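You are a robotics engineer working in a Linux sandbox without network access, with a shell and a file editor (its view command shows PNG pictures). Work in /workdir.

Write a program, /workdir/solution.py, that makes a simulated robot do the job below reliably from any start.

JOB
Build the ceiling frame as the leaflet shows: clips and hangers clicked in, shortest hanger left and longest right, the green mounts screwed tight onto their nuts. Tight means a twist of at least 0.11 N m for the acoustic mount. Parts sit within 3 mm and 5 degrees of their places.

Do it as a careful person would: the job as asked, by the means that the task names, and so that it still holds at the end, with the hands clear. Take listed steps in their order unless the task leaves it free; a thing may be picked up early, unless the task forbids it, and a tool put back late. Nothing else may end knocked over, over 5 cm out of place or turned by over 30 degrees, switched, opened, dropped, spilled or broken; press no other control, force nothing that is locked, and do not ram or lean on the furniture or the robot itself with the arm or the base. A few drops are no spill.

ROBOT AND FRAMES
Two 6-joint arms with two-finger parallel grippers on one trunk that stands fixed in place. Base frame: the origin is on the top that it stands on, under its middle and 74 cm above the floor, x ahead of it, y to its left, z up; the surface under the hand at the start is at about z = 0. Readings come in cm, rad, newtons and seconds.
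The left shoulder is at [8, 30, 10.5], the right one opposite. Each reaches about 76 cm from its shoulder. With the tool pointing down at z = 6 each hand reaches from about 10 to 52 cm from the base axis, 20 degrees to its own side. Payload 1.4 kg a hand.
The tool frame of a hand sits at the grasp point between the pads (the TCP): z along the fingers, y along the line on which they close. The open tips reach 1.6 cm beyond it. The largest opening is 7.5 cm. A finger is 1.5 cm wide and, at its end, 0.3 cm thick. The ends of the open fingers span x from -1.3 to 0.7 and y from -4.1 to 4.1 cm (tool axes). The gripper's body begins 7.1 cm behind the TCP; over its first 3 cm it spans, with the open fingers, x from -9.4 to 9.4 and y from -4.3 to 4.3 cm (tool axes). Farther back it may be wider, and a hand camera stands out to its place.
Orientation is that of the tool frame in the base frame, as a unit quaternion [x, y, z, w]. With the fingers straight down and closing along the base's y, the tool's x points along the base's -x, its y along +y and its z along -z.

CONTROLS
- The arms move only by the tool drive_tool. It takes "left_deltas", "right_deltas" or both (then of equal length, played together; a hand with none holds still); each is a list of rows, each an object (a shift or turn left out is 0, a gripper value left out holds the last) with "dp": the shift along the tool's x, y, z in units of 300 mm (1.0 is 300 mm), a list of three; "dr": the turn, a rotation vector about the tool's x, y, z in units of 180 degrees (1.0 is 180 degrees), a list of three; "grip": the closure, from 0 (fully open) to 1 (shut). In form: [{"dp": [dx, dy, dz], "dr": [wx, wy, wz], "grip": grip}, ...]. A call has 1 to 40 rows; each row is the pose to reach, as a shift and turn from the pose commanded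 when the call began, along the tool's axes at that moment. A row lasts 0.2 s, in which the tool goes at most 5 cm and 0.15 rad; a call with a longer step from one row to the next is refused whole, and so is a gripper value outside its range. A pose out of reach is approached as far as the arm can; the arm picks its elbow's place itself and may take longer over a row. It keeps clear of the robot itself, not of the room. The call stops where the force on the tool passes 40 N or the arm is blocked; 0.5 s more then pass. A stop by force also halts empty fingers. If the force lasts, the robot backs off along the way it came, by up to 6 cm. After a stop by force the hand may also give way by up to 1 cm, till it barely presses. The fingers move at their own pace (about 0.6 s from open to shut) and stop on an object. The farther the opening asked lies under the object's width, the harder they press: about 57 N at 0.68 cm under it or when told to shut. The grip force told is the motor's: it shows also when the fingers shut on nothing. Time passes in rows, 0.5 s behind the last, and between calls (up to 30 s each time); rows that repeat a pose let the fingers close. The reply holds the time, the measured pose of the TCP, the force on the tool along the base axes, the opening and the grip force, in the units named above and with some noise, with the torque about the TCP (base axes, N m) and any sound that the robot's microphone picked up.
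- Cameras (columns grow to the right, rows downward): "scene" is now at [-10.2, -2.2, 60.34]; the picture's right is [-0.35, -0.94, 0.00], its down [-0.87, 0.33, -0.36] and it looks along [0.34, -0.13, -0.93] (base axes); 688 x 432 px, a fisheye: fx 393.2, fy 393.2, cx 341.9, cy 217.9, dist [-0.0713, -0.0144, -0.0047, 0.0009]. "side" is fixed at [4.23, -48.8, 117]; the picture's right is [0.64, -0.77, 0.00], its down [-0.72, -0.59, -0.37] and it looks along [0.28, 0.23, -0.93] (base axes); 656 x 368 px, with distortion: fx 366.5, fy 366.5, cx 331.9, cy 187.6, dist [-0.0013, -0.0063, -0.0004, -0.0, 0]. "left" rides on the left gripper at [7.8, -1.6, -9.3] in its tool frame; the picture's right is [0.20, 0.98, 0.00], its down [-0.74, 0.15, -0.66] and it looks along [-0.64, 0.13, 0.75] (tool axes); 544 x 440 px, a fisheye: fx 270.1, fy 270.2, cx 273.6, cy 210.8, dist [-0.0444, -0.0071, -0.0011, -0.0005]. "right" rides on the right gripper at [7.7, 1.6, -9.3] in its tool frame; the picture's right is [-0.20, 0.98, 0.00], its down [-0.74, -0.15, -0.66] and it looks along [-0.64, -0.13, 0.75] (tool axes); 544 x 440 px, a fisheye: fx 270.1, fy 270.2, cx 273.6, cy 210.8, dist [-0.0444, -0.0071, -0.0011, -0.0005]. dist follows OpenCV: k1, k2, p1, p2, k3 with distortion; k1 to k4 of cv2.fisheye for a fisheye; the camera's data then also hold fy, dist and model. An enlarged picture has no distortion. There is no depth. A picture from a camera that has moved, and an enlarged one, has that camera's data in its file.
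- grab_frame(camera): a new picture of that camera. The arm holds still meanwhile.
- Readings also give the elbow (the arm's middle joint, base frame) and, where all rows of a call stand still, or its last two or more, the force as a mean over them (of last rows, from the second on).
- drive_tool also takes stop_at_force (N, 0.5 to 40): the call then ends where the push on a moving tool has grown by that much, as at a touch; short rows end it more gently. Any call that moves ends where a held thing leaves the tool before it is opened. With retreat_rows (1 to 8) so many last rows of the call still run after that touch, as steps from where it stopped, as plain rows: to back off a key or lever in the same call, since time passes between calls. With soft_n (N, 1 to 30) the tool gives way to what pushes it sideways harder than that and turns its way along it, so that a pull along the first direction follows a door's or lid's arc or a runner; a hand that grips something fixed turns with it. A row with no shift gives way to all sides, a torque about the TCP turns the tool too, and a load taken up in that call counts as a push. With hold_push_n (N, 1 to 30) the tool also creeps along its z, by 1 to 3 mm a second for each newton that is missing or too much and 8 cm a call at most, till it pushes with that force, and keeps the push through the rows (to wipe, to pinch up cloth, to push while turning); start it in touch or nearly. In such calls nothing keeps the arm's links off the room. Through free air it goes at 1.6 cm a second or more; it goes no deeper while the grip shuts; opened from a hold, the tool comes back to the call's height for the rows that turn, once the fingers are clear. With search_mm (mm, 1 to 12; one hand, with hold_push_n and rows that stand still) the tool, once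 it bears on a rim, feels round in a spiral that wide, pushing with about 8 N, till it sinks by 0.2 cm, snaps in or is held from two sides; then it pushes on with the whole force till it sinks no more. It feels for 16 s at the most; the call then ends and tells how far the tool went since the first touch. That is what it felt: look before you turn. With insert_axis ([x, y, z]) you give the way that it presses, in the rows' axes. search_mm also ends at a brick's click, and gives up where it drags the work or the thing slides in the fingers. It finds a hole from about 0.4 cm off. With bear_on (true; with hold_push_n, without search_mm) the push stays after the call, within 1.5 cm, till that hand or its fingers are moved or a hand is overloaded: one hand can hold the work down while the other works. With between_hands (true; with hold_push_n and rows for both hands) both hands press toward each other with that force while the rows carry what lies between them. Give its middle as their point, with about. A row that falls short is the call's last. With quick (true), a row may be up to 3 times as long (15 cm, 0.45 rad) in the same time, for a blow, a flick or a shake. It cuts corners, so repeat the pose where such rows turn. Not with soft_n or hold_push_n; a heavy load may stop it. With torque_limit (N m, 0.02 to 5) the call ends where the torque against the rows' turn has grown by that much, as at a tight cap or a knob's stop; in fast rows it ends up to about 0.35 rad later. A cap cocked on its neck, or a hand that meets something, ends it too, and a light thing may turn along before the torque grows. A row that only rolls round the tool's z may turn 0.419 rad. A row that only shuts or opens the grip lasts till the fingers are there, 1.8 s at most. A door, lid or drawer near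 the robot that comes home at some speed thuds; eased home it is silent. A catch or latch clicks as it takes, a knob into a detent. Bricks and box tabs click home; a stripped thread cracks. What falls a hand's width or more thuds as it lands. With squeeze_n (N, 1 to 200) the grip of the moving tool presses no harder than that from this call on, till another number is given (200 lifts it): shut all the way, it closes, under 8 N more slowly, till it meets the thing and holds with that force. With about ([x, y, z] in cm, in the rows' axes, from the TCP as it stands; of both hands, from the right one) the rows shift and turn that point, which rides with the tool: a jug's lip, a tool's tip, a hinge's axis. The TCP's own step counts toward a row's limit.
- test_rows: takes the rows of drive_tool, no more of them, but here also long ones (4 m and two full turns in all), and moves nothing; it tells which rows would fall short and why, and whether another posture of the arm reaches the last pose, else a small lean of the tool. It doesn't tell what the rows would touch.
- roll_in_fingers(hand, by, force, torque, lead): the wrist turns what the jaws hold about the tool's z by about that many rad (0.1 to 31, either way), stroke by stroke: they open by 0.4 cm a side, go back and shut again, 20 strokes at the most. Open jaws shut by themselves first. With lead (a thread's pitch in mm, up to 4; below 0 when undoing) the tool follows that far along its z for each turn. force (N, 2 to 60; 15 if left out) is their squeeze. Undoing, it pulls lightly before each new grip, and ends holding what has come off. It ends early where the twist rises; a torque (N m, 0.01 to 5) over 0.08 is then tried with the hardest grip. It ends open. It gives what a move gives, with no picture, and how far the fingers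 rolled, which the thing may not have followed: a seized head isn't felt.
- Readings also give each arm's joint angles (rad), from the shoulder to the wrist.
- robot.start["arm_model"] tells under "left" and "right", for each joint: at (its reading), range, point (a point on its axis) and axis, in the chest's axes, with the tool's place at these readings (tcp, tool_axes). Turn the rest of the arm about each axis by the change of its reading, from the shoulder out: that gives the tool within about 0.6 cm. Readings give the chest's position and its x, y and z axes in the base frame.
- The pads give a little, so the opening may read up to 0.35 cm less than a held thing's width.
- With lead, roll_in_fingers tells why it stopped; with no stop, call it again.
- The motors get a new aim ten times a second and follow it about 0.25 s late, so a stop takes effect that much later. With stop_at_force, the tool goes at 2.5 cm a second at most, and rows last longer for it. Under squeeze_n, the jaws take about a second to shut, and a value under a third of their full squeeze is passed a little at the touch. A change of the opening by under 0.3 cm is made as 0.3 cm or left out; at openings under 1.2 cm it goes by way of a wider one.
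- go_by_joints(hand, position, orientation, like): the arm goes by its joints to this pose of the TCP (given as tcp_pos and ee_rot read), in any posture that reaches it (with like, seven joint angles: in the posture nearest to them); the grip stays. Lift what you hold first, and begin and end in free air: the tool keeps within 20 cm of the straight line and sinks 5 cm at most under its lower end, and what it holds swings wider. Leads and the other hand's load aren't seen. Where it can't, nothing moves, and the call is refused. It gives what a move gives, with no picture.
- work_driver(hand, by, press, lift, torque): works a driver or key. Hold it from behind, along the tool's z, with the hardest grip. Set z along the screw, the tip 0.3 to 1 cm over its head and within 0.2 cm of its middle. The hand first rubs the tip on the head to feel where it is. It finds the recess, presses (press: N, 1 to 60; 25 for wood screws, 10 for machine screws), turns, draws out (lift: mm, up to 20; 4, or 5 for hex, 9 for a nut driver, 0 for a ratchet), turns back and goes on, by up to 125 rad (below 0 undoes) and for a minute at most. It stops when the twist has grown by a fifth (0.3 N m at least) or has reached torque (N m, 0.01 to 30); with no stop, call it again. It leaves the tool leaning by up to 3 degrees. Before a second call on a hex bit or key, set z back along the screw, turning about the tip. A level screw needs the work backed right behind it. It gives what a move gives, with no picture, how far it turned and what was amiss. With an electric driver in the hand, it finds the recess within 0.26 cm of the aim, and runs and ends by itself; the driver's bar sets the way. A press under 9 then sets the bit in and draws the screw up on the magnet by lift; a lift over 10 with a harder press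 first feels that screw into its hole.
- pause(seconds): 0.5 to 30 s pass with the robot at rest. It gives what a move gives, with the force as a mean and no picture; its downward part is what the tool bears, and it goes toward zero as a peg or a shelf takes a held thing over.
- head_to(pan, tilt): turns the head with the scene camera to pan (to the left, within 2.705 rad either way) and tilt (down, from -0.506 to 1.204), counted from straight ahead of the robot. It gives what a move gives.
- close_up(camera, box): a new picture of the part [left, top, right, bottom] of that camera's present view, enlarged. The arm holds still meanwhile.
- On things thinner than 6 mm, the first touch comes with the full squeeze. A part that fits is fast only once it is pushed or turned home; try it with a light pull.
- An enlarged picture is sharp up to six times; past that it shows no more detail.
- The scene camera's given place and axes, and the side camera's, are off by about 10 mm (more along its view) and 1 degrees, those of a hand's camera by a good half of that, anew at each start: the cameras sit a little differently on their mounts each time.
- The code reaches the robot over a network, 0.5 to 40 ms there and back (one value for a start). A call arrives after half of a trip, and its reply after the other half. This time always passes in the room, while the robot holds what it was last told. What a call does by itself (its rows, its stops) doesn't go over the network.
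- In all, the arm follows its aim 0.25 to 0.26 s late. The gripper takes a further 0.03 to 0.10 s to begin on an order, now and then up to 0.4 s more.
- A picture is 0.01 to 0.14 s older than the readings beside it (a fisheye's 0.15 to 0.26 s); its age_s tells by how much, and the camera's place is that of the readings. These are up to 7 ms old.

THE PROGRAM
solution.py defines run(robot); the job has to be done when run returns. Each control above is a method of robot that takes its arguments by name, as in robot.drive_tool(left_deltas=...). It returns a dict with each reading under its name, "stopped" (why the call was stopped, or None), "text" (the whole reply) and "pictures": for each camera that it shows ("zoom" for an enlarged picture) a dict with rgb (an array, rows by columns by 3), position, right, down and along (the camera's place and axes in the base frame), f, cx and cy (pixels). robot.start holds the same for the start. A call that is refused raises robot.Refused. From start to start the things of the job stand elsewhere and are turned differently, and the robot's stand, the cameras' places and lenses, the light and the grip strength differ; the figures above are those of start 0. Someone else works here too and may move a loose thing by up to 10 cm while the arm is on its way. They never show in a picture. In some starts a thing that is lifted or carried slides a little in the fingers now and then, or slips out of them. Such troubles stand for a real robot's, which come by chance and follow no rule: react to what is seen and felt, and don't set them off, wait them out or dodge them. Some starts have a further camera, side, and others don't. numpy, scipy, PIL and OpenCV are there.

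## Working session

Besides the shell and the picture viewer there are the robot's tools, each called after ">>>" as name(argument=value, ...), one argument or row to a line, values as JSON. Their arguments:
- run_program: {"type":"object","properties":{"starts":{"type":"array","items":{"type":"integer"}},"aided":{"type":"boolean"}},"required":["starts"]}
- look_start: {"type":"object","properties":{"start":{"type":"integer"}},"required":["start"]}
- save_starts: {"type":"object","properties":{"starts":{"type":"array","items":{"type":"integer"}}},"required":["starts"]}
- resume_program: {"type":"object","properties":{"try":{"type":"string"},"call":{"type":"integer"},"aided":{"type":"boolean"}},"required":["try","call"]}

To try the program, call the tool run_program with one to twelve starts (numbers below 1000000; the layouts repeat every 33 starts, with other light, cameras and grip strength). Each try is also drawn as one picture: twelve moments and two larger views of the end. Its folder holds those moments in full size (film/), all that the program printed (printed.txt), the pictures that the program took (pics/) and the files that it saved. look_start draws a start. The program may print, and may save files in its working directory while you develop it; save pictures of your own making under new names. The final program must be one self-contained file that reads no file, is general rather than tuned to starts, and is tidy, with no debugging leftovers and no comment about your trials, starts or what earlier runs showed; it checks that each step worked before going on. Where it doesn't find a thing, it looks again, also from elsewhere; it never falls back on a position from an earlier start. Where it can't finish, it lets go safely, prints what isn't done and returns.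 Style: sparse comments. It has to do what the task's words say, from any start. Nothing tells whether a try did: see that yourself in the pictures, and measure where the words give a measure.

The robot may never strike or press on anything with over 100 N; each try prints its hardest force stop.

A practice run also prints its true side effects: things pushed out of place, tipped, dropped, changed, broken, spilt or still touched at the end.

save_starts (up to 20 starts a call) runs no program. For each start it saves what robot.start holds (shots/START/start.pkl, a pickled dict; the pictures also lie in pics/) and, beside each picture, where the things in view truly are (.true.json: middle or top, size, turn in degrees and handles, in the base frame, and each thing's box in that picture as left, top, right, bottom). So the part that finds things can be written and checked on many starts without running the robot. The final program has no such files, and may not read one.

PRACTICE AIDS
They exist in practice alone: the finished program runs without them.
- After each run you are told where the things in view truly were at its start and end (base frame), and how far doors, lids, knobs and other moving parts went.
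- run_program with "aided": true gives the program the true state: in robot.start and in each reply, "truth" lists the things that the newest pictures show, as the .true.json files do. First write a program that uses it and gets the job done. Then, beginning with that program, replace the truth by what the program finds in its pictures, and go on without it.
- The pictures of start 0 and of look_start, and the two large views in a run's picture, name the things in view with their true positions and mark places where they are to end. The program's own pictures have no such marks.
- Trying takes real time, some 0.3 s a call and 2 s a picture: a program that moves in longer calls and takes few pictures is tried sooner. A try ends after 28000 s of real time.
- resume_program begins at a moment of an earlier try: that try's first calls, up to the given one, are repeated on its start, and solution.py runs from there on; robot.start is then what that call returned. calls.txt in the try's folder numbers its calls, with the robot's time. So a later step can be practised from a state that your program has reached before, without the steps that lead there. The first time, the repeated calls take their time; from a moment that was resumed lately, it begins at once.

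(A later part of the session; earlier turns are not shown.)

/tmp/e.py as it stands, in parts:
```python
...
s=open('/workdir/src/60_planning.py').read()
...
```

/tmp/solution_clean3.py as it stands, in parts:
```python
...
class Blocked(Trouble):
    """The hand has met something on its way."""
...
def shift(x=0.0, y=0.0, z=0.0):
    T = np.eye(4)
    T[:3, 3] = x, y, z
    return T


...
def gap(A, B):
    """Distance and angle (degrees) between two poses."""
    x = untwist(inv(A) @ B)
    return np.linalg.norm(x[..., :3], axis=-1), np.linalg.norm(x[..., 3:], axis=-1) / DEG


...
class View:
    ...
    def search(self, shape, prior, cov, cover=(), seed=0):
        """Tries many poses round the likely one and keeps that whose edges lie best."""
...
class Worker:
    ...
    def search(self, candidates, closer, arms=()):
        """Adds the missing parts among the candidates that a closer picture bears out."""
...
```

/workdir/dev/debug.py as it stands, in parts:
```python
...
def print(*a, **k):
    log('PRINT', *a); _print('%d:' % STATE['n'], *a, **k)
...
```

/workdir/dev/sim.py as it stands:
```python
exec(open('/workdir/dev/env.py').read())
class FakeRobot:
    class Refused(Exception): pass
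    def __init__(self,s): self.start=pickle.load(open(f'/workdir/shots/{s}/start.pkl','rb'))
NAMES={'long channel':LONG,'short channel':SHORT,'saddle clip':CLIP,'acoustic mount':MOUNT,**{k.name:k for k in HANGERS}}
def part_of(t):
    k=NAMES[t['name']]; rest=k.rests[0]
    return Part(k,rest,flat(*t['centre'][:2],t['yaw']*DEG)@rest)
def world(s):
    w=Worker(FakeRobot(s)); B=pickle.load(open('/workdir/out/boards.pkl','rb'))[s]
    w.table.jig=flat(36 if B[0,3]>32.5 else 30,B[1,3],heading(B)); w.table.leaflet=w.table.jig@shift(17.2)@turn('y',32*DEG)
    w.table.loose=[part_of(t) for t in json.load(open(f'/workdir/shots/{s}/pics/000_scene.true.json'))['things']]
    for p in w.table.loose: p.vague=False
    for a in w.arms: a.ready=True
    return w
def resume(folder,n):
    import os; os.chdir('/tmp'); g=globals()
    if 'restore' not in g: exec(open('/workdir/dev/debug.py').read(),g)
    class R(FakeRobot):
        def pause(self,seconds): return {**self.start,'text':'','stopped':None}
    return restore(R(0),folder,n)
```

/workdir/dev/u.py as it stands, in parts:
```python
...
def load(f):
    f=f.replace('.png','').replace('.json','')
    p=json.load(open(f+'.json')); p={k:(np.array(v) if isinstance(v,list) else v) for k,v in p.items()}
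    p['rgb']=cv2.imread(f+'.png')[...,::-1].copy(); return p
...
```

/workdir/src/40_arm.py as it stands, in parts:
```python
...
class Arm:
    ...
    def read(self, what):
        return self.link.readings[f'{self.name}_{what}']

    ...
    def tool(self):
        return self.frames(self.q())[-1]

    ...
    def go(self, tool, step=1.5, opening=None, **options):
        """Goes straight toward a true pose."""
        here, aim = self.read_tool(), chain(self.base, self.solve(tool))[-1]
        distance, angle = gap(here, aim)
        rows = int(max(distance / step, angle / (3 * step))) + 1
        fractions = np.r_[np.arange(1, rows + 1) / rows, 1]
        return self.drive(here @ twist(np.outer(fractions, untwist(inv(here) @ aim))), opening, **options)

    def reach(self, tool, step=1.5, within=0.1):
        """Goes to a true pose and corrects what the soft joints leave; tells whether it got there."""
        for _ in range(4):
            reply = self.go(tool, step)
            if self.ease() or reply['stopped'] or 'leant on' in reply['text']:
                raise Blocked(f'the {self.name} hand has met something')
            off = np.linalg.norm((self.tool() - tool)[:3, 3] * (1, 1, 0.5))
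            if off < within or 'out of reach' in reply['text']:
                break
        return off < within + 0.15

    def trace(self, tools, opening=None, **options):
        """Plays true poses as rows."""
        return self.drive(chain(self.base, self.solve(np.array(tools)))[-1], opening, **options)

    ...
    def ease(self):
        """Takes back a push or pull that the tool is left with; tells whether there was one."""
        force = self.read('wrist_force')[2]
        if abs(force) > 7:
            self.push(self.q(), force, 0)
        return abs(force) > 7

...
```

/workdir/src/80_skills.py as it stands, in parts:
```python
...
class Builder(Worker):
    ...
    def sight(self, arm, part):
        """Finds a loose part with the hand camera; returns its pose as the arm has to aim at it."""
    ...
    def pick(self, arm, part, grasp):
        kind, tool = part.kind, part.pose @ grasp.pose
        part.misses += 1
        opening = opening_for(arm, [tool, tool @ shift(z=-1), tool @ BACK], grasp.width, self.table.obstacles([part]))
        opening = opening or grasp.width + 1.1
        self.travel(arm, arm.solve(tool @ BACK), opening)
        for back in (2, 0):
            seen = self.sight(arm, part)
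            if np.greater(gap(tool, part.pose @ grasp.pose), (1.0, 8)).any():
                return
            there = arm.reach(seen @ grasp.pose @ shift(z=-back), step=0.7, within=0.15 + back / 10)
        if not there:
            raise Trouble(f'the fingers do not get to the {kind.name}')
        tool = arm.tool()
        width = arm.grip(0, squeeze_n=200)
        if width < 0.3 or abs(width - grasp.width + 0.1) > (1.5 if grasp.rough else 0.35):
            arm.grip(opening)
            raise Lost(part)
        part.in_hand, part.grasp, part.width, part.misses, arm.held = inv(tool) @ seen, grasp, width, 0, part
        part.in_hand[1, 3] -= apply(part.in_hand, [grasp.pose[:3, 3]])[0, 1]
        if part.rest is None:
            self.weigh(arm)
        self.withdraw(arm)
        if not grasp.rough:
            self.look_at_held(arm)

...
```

View /workdir/out/m.png

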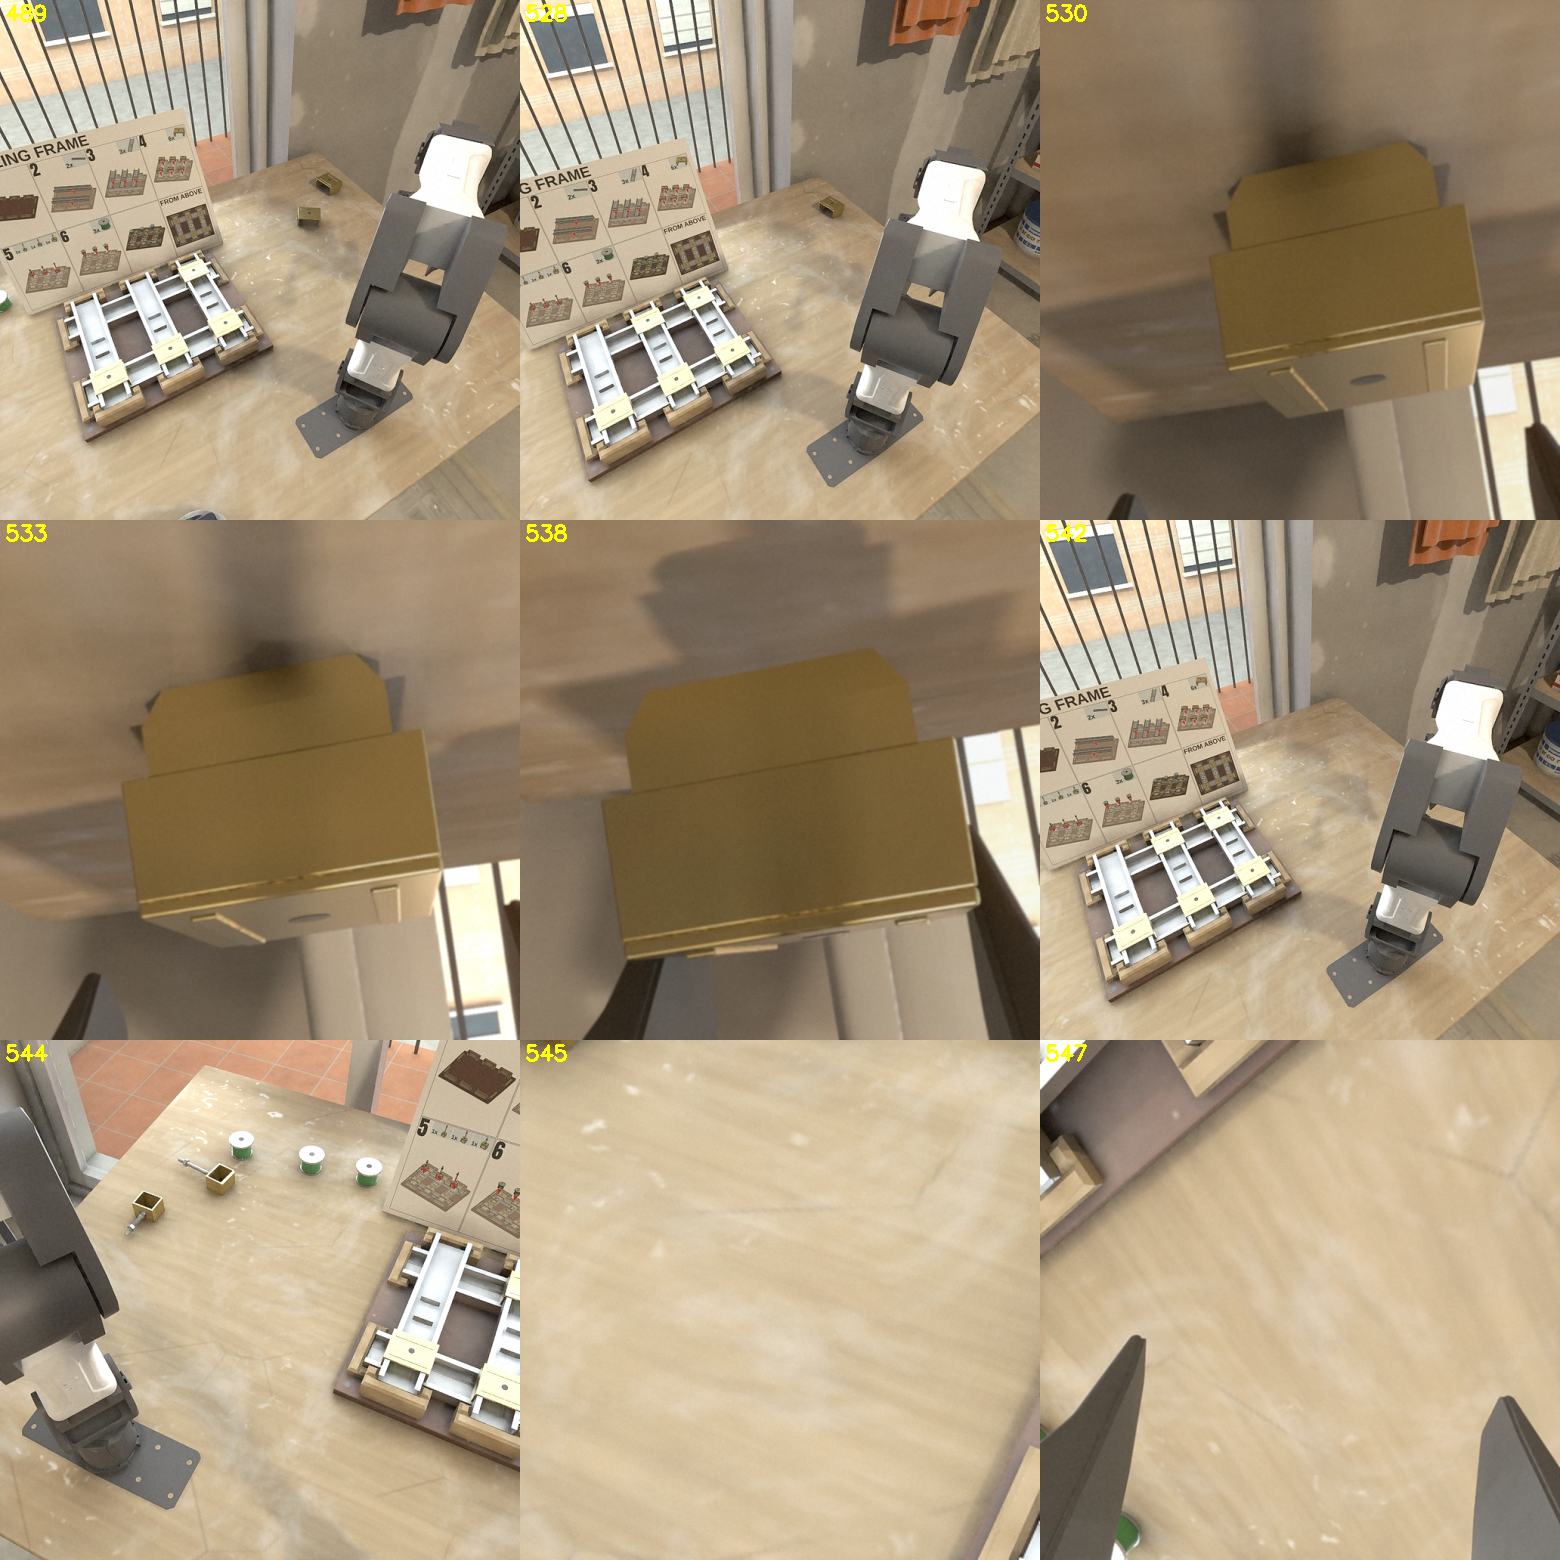

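```bash
cd /workdir; cat dev/drops.py | head -40; cat dev/gone.sh; grep -l "is gone" runs/*/printed.txt | wc -l; grep -h "is gone" runs/05[4-9]_*/printed.txt runs/06*/printed.txt | sed 's/^[0-9]*: //' | sort | uniq -c; python3 - <<'E'
import json
for n in (538,542,544,547):
    d=json.load(open('/workdir/runs/063_start560/pics/%03d_zoom.json'%n)); print(n,{k:d[k] for k in d if k in('position','along','right','down')})
E
```

```text
exec(open('/workdir/dev/sim.py').read())
import os
def unpack(p):
    G=p['given']; v=View(dict(rgb=p['rgb'],f=p['f'],cx=p['centre'][0],cy=p['centre'][1],position=G[:3,3],right=G[:3,0],down=G[:3,1],along=G[:3,2]))
    l=Look.__new__(Look); l.view=v; l.camera=p['camera']; l.cov=p['cov']; l.riders=[(Shape(r[0]),r[1],r[2]) for r in p['riders']]; return l
def samples(*pats):
    out=[]
    for pat in pats: out+=sorted(glob.glob('/workdir/runs/%s/drop_*.pkl'%pat),key=lambda f:(f.split('/')[3],int(f.split('_')[-1][:-4])))
    return out
KIND={k.name:k for k in [LONG,SHORT,CLIP,MOUNT]+HANGERS}
def sample(f,world=True):
    d=pickle.load(open(f,'rb')); n=int(f.split('_')[-1][:-4]); d['tag']='%s:%d'%(f.split('/')[3].replace('_start','/'),n)
    for k in ('before','after','looks'): d[k]=[unpack(p) for p in d[k]]
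    d['kind']=KIND[d['kind']]
    if world: d['w']=resume(f.split('/')[3],n)[0]
    return d
for d in runs/$1_*; do grep -B${2:-3} "PRINT Setback.*gone" $d/log.txt | grep -v "PRINT\|^--" | sed 's/ M \[[^]]*\]//; s/  */ /g' | cut -c1-150 | awk -v d=${d##*start} '/trouble/{print d": "$1" "$6" "$8" "$9" << "last} {last=$0}' | cut -c1-200; done
95
      4 Setback: the clip is gone
      6 Setback: the long channel is gone
      2 Setback: the long hanger is gone
      2 Setback: the medium hanger is gone
      2 Setback: the mount is gone
      4 Setback: the short channel is gone
      3 Setback: the short hanger is gone
538 {'position': [43.67, -61.1, 7.13], 'right': [-0.0138, 0.9862, 0.1645], 'down': [0.0207, -0.1642, 0.9862], 'along': [0.9997, 0.017, -0.0181]}
542 {'position': [-8.2, -5.1, 63.93], 'right': [-0.5472, -0.837, 0.0], 'down': [-0.5789, 0.3784, -0.7223], 'along': [0.6045, -0.3952, -0.6916]}
544 {'position': [-8.6, 3.43, 62.32], 'right': [0.421, -0.9071, 0.0], 'down': [-0.7369, -0.342, -0.5831], 'along': [0.5289, 0.2455, -0.8124]}
547 {'position': [19.78, 15.65, 30.49], 'right': [-0.8179, 0.4867, -0.3069], 'down': [0.3113, 0.8228, 0.4754], 'along': [0.4839, 0.2933, -0.8246]}
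```

```bash
cd /workdir; cat src/60_planning.py
```

```text
# ---------------------------------------------------------------- planning

BACK = shift(z=-4)


def off_body(arm, q, held=None):
    """How far the hand, with what it holds, keeps from the stand and from its own upper arm."""
    frames, balls = chain(arm.base, q), GUARD * (1, arm.side, 1, 1)
    if held:
        balls = np.vstack([balls, held.balls_in_hand()])
    middles = apply(frames[-1], balls[:, :3])
    offset, upper = middles - frames[1][..., None, :3, 3], frames[1][..., None, :3, 2]
    along = np.clip((offset * upper).sum(-1, keepdims=True), 0, 26.4)
    distance = np.minimum(np.linalg.norm(offset - along * upper, axis=-1) - 4.4, Obstacles(STAND).distance(middles))
    return (distance - balls[:, 3]).min(-1)


def clearance(arm, q, obstacles, opening, held=None):
    """The least distance between the arm, with what it holds, and anything else."""
    middles, radii = arm.balls(q, opening, held)
    distance = np.minimum(middles[..., 2], obstacles.distance(middles))
    return np.minimum(off_body(arm, q, held), (distance - radii).min(-1))


def route(arm, goal, obstacles, opening, random):
    """Joint angles to pass through on a clear way to goal."""
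    start = arm.q()
    ends = np.array([start, goal])
    room = clearance(arm, ends, obstacles, opening, arm.held)
    ends_at = arm.frames(ends)[-1][:, :3, 3]

    def clear(path, margin):
        q = between(path, 0.03)
        away = np.linalg.norm(arm.frames(q)[-1][:, None, :3, 3] - ends_at, axis=-1)
        wanted = np.minimum((room + away * margin / 10 - 0.2).min(1), margin)
        return all((clearance(arm, q[k::4], obstacles, opening, arm.held) >= wanted[k::4]).all()
                   for k in range(min(4, len(q))))

    for margin, wildness in itertools.product((2.0, 1.2), (0.0, 0.04, 0.08, 0.15, 0.3, 0.5, 0.8)):
        paths = []
        for _ in range(60 if wildness else 1):
            vias = start + np.outer((random.uniform(0, 0.35), random.uniform(0.65, 1)), goal - start)
            vias += wildness * (random.normal(size=6) * 0.5 + random.normal(size=(2, 6)) * 0.5
                                + [0, -1.0, 0, -0.6, 0, 0]) * [0.5, 1, 1, 1, 0.5, 1]
            paths.append([start, *np.clip(vias, LOW + 0.03, HIGH - 0.03), goal])
        heights = arm.frames(np.array(paths))[-1][..., 2, 3].sum(1)
        for i in np.argsort(np.abs(np.diff(paths, axis=1)).sum((1, 2)) + (0.1 if arm.held else 0) * heights):
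            if clear(paths[i], margin):
                return paths[i]
    return None


def effort(arm, tools):
    """How awkward each tool pose is for the arm; infinite where it is out of reach or too near the table."""
    cost = np.full(tools.shape[:-2], np.inf)
    where = np.array(tools[..., 2, 2] < -0.3)
    v = arm.calibration.values
    q = joints(arm.base @ twist(v[:6]), tools[where]) - v[6:12]
    spare = np.minimum(room_in_joints(q), q[:, 2] - 0.17) - (0.015 if arm.held else 0.035)
    where[where.copy()] = spare > 0
    tools, q, spare = tools[where], q[spare > 0], spare[spare > 0]
    balls = hand_balls(5, arm.side)[[0, 1, 2, 3, -14, -13, -9, -7, -6, -4, -1]]
    low = (apply(tools, balls[:, :3])[..., 2] - balls[:, 3]).min(-1) < 0.1
    room, near = np.full(len(q), 9.0), ~low & (tools[:, 0, 3] < 30)
    if near.any():
        room[near] = off_body(arm, q[near] - v[12:18] * gravity_torques(q[near]))
    stretched = np.interp(q[:, 2], (0.2, 0.55, 0.8), (3, 0.5, 0))
    cost[where] = (1.5 * (1 + tools[:, 2, 2]) + 0.02 / (spare + 0.02) + stretched
                   + 0.4 * np.maximum(3.5 - room, 0) ** 2 + np.where(low | (room < 0), np.inf, 0))
    return cost


def opening_for(arm, tools, width, obstacles):
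    """The widest of a few openings with which the hand has room in these poses, or None."""
    for opening in np.minimum(width + np.array([2.2, 1.6, 1.1]), 7.5):
        if clearance(arm, arm.solve(np.array(tools)), obstacles, opening).min() > 0.1:
            return opening


class Hop:
    """One carry of a part: by which arm, in which grasp, to which pose, and that in a rest or at a place."""

    def __init__(self, cost, part, arm, grasp, pose, rest, place=None):
        self.cost, self.part, self.arm, self.grasp = cost, part, arm, grasp
        self.pose, self.rest, self.place = pose, rest, place


def free_spots(table, part, obstacles, random, room, rest):
    """Poses on the table in which the part has room in this rest, many of them near where it is."""
    kind = part.kind
    poses = turn('z', random.integers(24, size=4000) * 15 * DEG)
    poses[:, :2, 3] = random.uniform((8, -70), (56, 70), (4000, 2))
    poses[::4, :2, 3] = random.normal(part.middle()[:2], 9, (1000, 2))
    poses = poses @ rest @ turn('z', np.pi * random.integers(2, size=4000))
    feet = apply(poses, kind.balls[:, :3]) * [1, 1, 0]
    free = table.on_top(feet, 8).all(1) & (obstacles.distance(feet).min(1) > room)
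    return poses[free][:(150 if kind is MOUNT else 300 if part.fallen() else 700)]


def plan(table, arms, part, random, regrasps, price):
    """The first hop of the best way to bring a part to a place of its kind, by way of the table if need be."""
    kind, obstacles, places = part.kind, table.obstacles(but=[part]), table.places_for(part)
    stops = [(part.pose, part.rest, None)]
    for rest in part.rests() if regrasps else ():
        stops += [(pose, rest, None) for pose in free_spots(table, part, obstacles, random, 4 - price / 3, rest)]
    spots = len(stops)
    stops += [(table.jig @ place @ alike, None, place) for place in places for alike in kind.alike]
    grasps = [grasp for grasp in (kind.all_grasps if part.fallen() else kind.grasps) if grasp.price <= price]
    grasps += [part.grasp] * part.held()
    holds = np.array([grasp.pose for grasp in grasps])
    holds[-1] = inv(part.in_hand) if part.held() else holds[-1]
    tools = np.array([stop[0] for stop in stops])[:, None] @ holds
    above = tools @ BACK
    above[1:spots] = shift(z=2) @ tools[1:spots] @ shift(z=-1)
    above[spots:] = shift(z=kind.entry + 1.5) @ tools[spots:]
    cost = np.array([effort(arm, tools) + effort(arm, above) for arm in arms]) + [grasp.price for grasp in grasps]
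    cost[:, spots:] *= [2 if grasp.final else np.inf for grasp in grasps]
    cost[:, np.outer([stop[1] is not part.rest for stop in stops], [grasp.rough for grasp in grasps])] = np.inf
    for a, arm in enumerate(arms):
        cost[a] += arm.reluctance(tools)
    checked, in_way = set(), [table.in_way_of(arm, part) for arm in arms]
    if part.held():
        first = [arm.held is part for arm in arms].index(True), 0, len(grasps) - 1
        cost[:, 0], cost[first] = np.inf, 0
        checked.add(first)

    def passes(a, p, g):
        if (a, p, g) not in checked:
            checked.add((a, p, g))
            way = tools[p, g], tools[p, g] @ shift(z=-1), above[p, g]
            if not opening_for(arms[a], way, grasps[g].width - 0.3 * (p >= spots), in_way[a]):
                cost[a, p, g] = np.inf
        return np.isfinite(cost[a, p, g])

    for _ in range(600):
        ahead = [np.r_[np.full(spots, np.inf), np.zeros(len(stops) - spots)]]
        for _ in range(1 + regrasps):
            holding = (cost + ahead[-1][:, None])[:, 1:].min(1)
            ahead.append(np.minimum(ahead[0], 2.5 + (cost + holding[:, None]).min((0, 2))))
        total, p, hops = ahead[-1][0], 0, []
        if not np.isfinite(total):
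            return None
        for remaining in ahead[-2::-1]:
            if p < spots:
                then = cost + remaining[:, None]
                then[:, 0] = np.inf
                a, g = np.unravel_index((cost[:, p] + then.min(1)).argmin(), holding.shape)
                hops.append((a, g, p, then[a, :, g].argmin()))
                p = hops[-1][3]
        if all([passes(a, p, g) and passes(a, to, g) for a, g, p, to in hops]):
            a, g, _, to = hops[0]
            return Hop(total, part, arms[a], grasps[g], *stops[to])
    return None


def next_hop(table, arms, parts, random):
    """The best hop for any of the parts; simple ways are tried first."""
    hops = []
    for regrasps, price, fair in ((0, 0.8, 6.5), (2, 0.8, 12), (4, 4, 0)):
        hops += [hop for part in parts if (hop := plan(table, arms, part, random, regrasps, price))]
        if any(hop.cost < fair for hop in hops):
            break
    return min(hops, key=lambda hop: hop.cost, default=None)


def snatch(table, arms, part, random, count=30000):
    """A first hop for a part that is hemmed in: the roomiest of many rough grasps from all sides."""
    kind = part.kind
    which = random.integers(len(kind.spans), size=count)
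    cants, depths = random.uniform(-0.45, 0.45, count), random.uniform(0.2, 0.9, count)
    holds = (random.choice(kind.alike, count) @ np.array([span for span, _ in kind.spans])[which]
             @ turn('x', np.pi * random.integers(2, size=count)) @ turn('y', random.uniform(0, 2 * np.pi, count))
             @ turn('x', cants) @ twist(np.outer(depths - 1.6, (0, 0, 1, 0, 0, 0))))
    tools = part.pose @ holds
    hops = []
    for arm, (i, (_, width)) in itertools.product(arms, enumerate(kind.spans)):
        some = np.flatnonzero(which == i)
        cost = effort(arm, tools[some]) + effort(arm, tools[some] @ BACK) + arm.reluctance(tools[some])
        some, cost = some[np.isfinite(cost)], cost[np.isfinite(cost)]
        if len(some):
            balls = hand_balls(width + 1.1, arm.side)
            own = (kind.shape.distance(apply(holds[some], balls[:, :3])) - balls[:, 3]).min(1)
            way = np.array([tools[some] @ shift(z=-back) for back in (0, 1, 2.5, 4)] + [shift(z=1.5) @ tools[some]])
            room = clearance(arm, arm.solve(way), table.in_way_of(arm, part), width + 1.1).min(0)
            cost += 4 * np.abs(cants[some]) - 2 * depths[some] + 1 / np.clip(room + 0.2, 1e-3, 1.5)
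            cost += 20 * np.maximum(0.65 - np.abs(tools[some, 2, 0]), 0) * (part.rest is ON_HEAD)
            hops += [Hop(c, part, arm, Grasp(holds[j], width, False, 2), part.pose, part.rest)
                     for c, j in zip(cost, some) if c < 99 and own[some == j] > 0]
    return min(hops, key=lambda hop: hop.cost, default=None)


def spot_aside(table, arm, random):
    """A handy free pose and rest for the held part, or else those that it came from."""
    part, obstacles = arm.held, table.in_way_of(arm, arm.held)
    ways = [(part.kind.rest(part.pose), part.rest)] if part.grasp.rough else [(rest, rest) for rest in part.rests()]
    if part.rest is ON_HEAD:
        # Let go aslant, the mount topples onto its side, from where it can be righted
        tool = part.pose @ inv(part.in_hand)
        ways.insert(0, (MOUNT.rest(tool @ turn('y', np.copysign(78 * DEG, -tool[2, 0])) @ part.in_hand), ON_SIDE))
    for tilt, rest in ways:
        poses = free_spots(table, part, obstacles, random, 3, tilt)
        tools = poses @ inv(part.in_hand)
        above = shift(z=2) @ tools @ shift(z=-1)
        cost = effort(arm, tools) + effort(arm, above)
        for i in np.argsort(cost)[:40]:
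            if np.isfinite(cost[i]) and opening_for(arm, [tools[i], above[i]], part.width, obstacles):
                return poses[i], rest
    return part.pose, part.rest


def turning_range(arm, seat, obstacles):
    """The longest row of tool poses, clockwise, in which the arm can hold the mount that sits at seat."""
    best = []
    for lean in range(0, 49, 6):
        grasps = pinches((0, 0, 2.75), 3.8, range(180, -360, -6), [lean], 0.8)
        tools = shift(*seat[:3, 3]) @ np.array([grasp.pose for grasp in grasps])
        q = arm.solve(np.array([tools, shift(z=1.5) @ tools]))
        free = ((room_in_joints(q) > 0.04) & (q[..., 2] > 0.25)).all(0) & (clearance(arm, q[0], obstacles, 5) > 0.6)
        ends = np.flatnonzero(np.diff(np.r_[0, free, 0])).reshape(-1, 2)
        for first, last in ends:
            if last - first > 1.1 * len(best):
                best = tools[first:last]
    return best
```

```bash
cd /workdir; cp -r src /tmp/src_clean3; python3 - <<'E'
import re
p='/workdir/src/40_arm.py'; s=open(p).read()
old=s[s.index("    def reach(self"):s.index("    def trace(self")]
new='''    def reach(self, tool, step=1.5, within=0.1, graze=0.0):
        """Goes to a true pose and corrects what the soft joints leave; a touch within graze of it counts as there."""
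        for _ in range(4):
            reply = self.go(tool, step)
            touched = self.ease() or reply['stopped'] or 'leant on' in reply['text']
            off = np.linalg.norm((self.tool() - tool)[:3, 3] * (1, 1, 0.5))
            if touched and off >= graze:
                raise Blocked(f'the {self.name} hand has met something')
            if touched or off < within or 'out of reach' in reply['text']:
                break
        return off < max(within + 0.15, graze)

'''
open(p,'w').write(s.replace(old,new))
p='/workdir/src/80_skills.py'; s=open(p).read()
old='''        for back in (2, 0):
            seen = self.sight(arm, part)
            if np.greater(gap(tool, part.pose @ grasp.pose), (1.0, 8)).any():
                return
            there = arm.reach(seen @ grasp.pose @ shift(z=-back), step=0.7, within=0.15 + back / 10)
'''
new='''        for back, within, graze in ((2, 0.35, 0), (0, 0.15, 0.45)):
            seen = self.sight(arm, part)
            if np.greater(gap(tool, part.pose @ grasp.pose), (1.0, 8)).any():
                return
            there = arm.reach(seen @ grasp.pose @ shift(z=-back), 0.7, within, graze)
'''
assert old in s
open(p,'w').write(s.replace(old,new))
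E
grep -n "STIFFNESS" src/30_kinematics.py; sed -n 745,790p runs/063_start575/calls.txt | awk '{printf "%s:%s:%s  ", $1,$2,substr($4,1,5)}'; echo; cat /tmp/inject.py | head -40; cat dev/build.py
```

```text
7:STIFFNESS = np.array([80, 80, 80, 10, 10, 10.0])  # N m / rad
745:1045.7:close  746:1055.1:drive  747:1055.1:close  748:1057.1:drive  749:1057.1:close  750:1059.1:drive  751:1060.8:drive  752:1064.0:drive  753:1064.0:close  754:1066.0:drive  755:1066.0:close  756:1067.9:drive  757:1069.5:drive  758:1072.6:drive  759:1074.0:drive  760:1074.0:close  761:1075.9:drive  762:1075.9:close  763:1077.8:drive  764:1078.8:drive  765:1080.9:drive  766:1083.9:drive  767:1085.6:drive  768:1085.7:close  769:1087.6:drive  770:1087.6:close  771:1089.6:drive  772:1091.3:drive  773:1094.5:drive  774:1095.6:drive  775:1095.6:close  776:1097.6:drive  777:1097.6:close  778:1099.4:drive  779:1100.5:drive  780:1102.2:drive  781:1105.6:drive  782:1106.8:head_  783:1106.8:close  784:1108.0:head_  785:1108.0:close  786:1108.1:close  787:1110.2:drive  788:1110.3:close  789:1115.3:drive  790:1115.3:close  
DONE = set()
_changed = changed_spots
def changed_spots(*a):
    spots = _changed(*a)
    return [STATE.pop('lure'), *spots] if 'lure' in STATE else spots
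def advance(self):
    t = self.table; checkpoint(self)
    log('KNOWN', ' '.join('%s(%.1f,%.1f,%.0f)%s m%d' % (p.kind.name[0] + p.kind.name.split()[-1][:2], *p.middle()[:2], heading(p.pose) / DEG, '?' * p.lost + 'T' * (p.rest is None), p.misses) for p in t.loose if p.kind in CHANNELS))
    longs = sorted([p for p in t.loose if p.kind is LONG], key=lambda p: -p.middle()[1]); held = any(a.held for a in self.arms)
    if 'twin' not in DONE:
        DONE.add('twin'); a, b = longs; self.watch(a); STATE['lure'] = b.middle() + (0, 0, 0.6)
        b.pose = shift(-6, 0.9) @ b.pose; a.lost = True; log('INJECT twin')
    elif 'tilt' not in DONE and len(longs) == 1 and len(t.fitted) == 1 and not held:
        DONE.add('tilt'); a = longs[0]; a.rest, a.pose = None, shift(0, -1, 1.6) @ a.pose @ turn('x', 60 * DEG * np.sign(a.pose[0, 0])); log('INJECT tilt')
    elif 'misses' not in DONE and len(t.fitted) == 2 and not held:
        DONE.add('misses'); next(p for p in t.loose if p.kind is SHORT).misses = 5; log('INJECT misses')
    if len(t.fitted) >= 3 or STATE['n'] > 480: self.patience = -9; raise KeyboardInterrupt
    _advance(self)
Builder.advance = advance
_run2 = run
def run(robot):
    try: _run2(robot)
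    except KeyboardInterrupt: _print('cut short')
import glob,sys
def source(): return '\n\n'.join(open(f).read() for f in sorted(glob.glob('/workdir/src/*.py')))
if __name__=='__main__':
    s=source()
    for f in sys.argv[1:]: s+='\n\n'+open(f).read()
    open('/workdir/solution.py','w').write(s); print(len(s.splitlines()),'lines')
```

```bash
cd /workdir; ls runs | tail -4; cat runs/064*/printed.txt | cut -c1-1500; python3 - <<'E'
import json,glob,numpy as np
fs=sorted(glob.glob('/workdir/runs/063_start575/pics/*_zoom.json'),key=lambda f:int(f.split('/')[-1].split('_')[0]))
for f in fs:
    n=int(f.split('/')[-1].split('_')[0])
    if 800<n<850:
        d=json.load(open(f)); print(n,d['position'],d['along'])
E
```

```text
063_start587
063_start588
063_start591
064_start575
clock: 1067.9
left_tcp_pos: [28.77, 34.38, 1.72]
left_ee_rot: [0.854, -0.519, 0.03, 0.022]
left_wrist_force: [-2.3, 0.8, 7.6]
left_wrist_torque: [0.13, -0.05, 0.06]
left_grip_width: 2.79
left_finger_force: 0.1
left_joint angles: [-0.435, -0.079, 0.0, 2.36, 0.864, 1.497, 1.613]
left_elbow: [5.91, 30.0, 36.8]
left joints allow a turn about the tool's z of: [4.014, -0.349]
802 [29.24, 37.04, 17.07] [-0.1099, -0.0066, -0.9939]
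804 [29.59, 36.22, 15.17] [-0.1377, -0.0175, -0.9903]
808 [33.59, 28.93, 15.61] [-0.3857, 0.4299, -0.8164]
810 [33.51, 28.84, 13.51] [-0.3903, 0.4595, -0.7978]
815 [35.1, 25.83, 13.25] [-0.4856, 0.6101, -0.6261]
817 [34.97, 26.12, 10.87] [-0.4874, 0.6246, -0.6102]
824 [31.16, 33.45, 17.4] [-0.2586, 0.2345, -0.9371]
826 [31.49, 32.6, 14.87] [-0.2576, 0.231, -0.9382]
831 [28.99, 37.18, 17.25] [-0.119, -0.0019, -0.9929]
833 [29.46, 36.15, 15.12] [-0.1269, -0.0159, -0.9918]
839 [-9.11, 3.53, 61.86] [0.477, 0.2443, -0.8442]
841 [-9.33, 5.25, 62.71] [0.4878, 0.3839, -0.784]
842 [-9.33, 5.25, 62.71] [0.4878, 0.384, -0.784]
844 [24.01, 21.89, 25.44] [0.2378, 0.4671, -0.8516]
846 [16.98, 40.16, 25.22] [0.4995, -0.4906, -0.714]
848 [26.73, 36.22, 15.62] [0.3993, -0.5315, -0.7471]
```

```bash
cd /workdir; python3 - <<'E'
import glob,re,numpy as np
# force readings on the way down in picks (free air or not), from the debug logs
rows=[]
for f in sorted(glob.glob('/workdir/runs/0[45]*/log.txt')):
    L=open(f).read().split('\n'); inpick=False; last=None
    for l in L:
        if '> pick' in l: inpick=True; seq=[]; kind=l.split('> pick')[1]
        elif inpick and ' . drive' in l:
            if 'squeeze_n' in l:
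                inpick=False
                if seq: rows.append((f.split('/')[3],kind,seq[-1]))
            else:
                m=re.search(r'\[([^\]]*)\] F \[([^\]]*)\]',l); seq.append((np.array(m[1].split(),float),np.array(m[2].split(),float)))
F=np.array([r[2][1][2] for r in rows]); P=np.array([r[2][0] for r in rows])
d=np.hypot(P[:,0]-6,np.abs(P[:,1])-30)
print(len(F),np.percentile(F,[1,10,50,90,99,100]))
for a,b in ((0,18),(18,22),(22,26),(26,30),(30,40),(40,70)):
    m=(d>=a)&(d<b); print(a,b,m.sum(),np.percentile(F[m],[10,50,90,100]).round(1) if m.any() else '')
E
grep -h "has met something" runs/0[3-6]*/log.txt | grep trouble | awk '{print $6}' | sort | uniq -c
```

```text
2394 [-1.307 -0.5    0.4    1.2    2.907  6.4  ]
0 18 64 [-0.5  0.6  2.9  6.4]
18 22 166 [-0.4  0.5  1.3  5. ]
22 26 283 [-0.3  0.5  1.3  3.8]
26 30 442 [-0.4  0.5  1.3  5.5]
30 40 835 [-0.6  0.4  1.2  5.7]
40 70 604 [-0.7  0.2  1.   3.5]
      4 fit
     45 pick
      3 put_down
```

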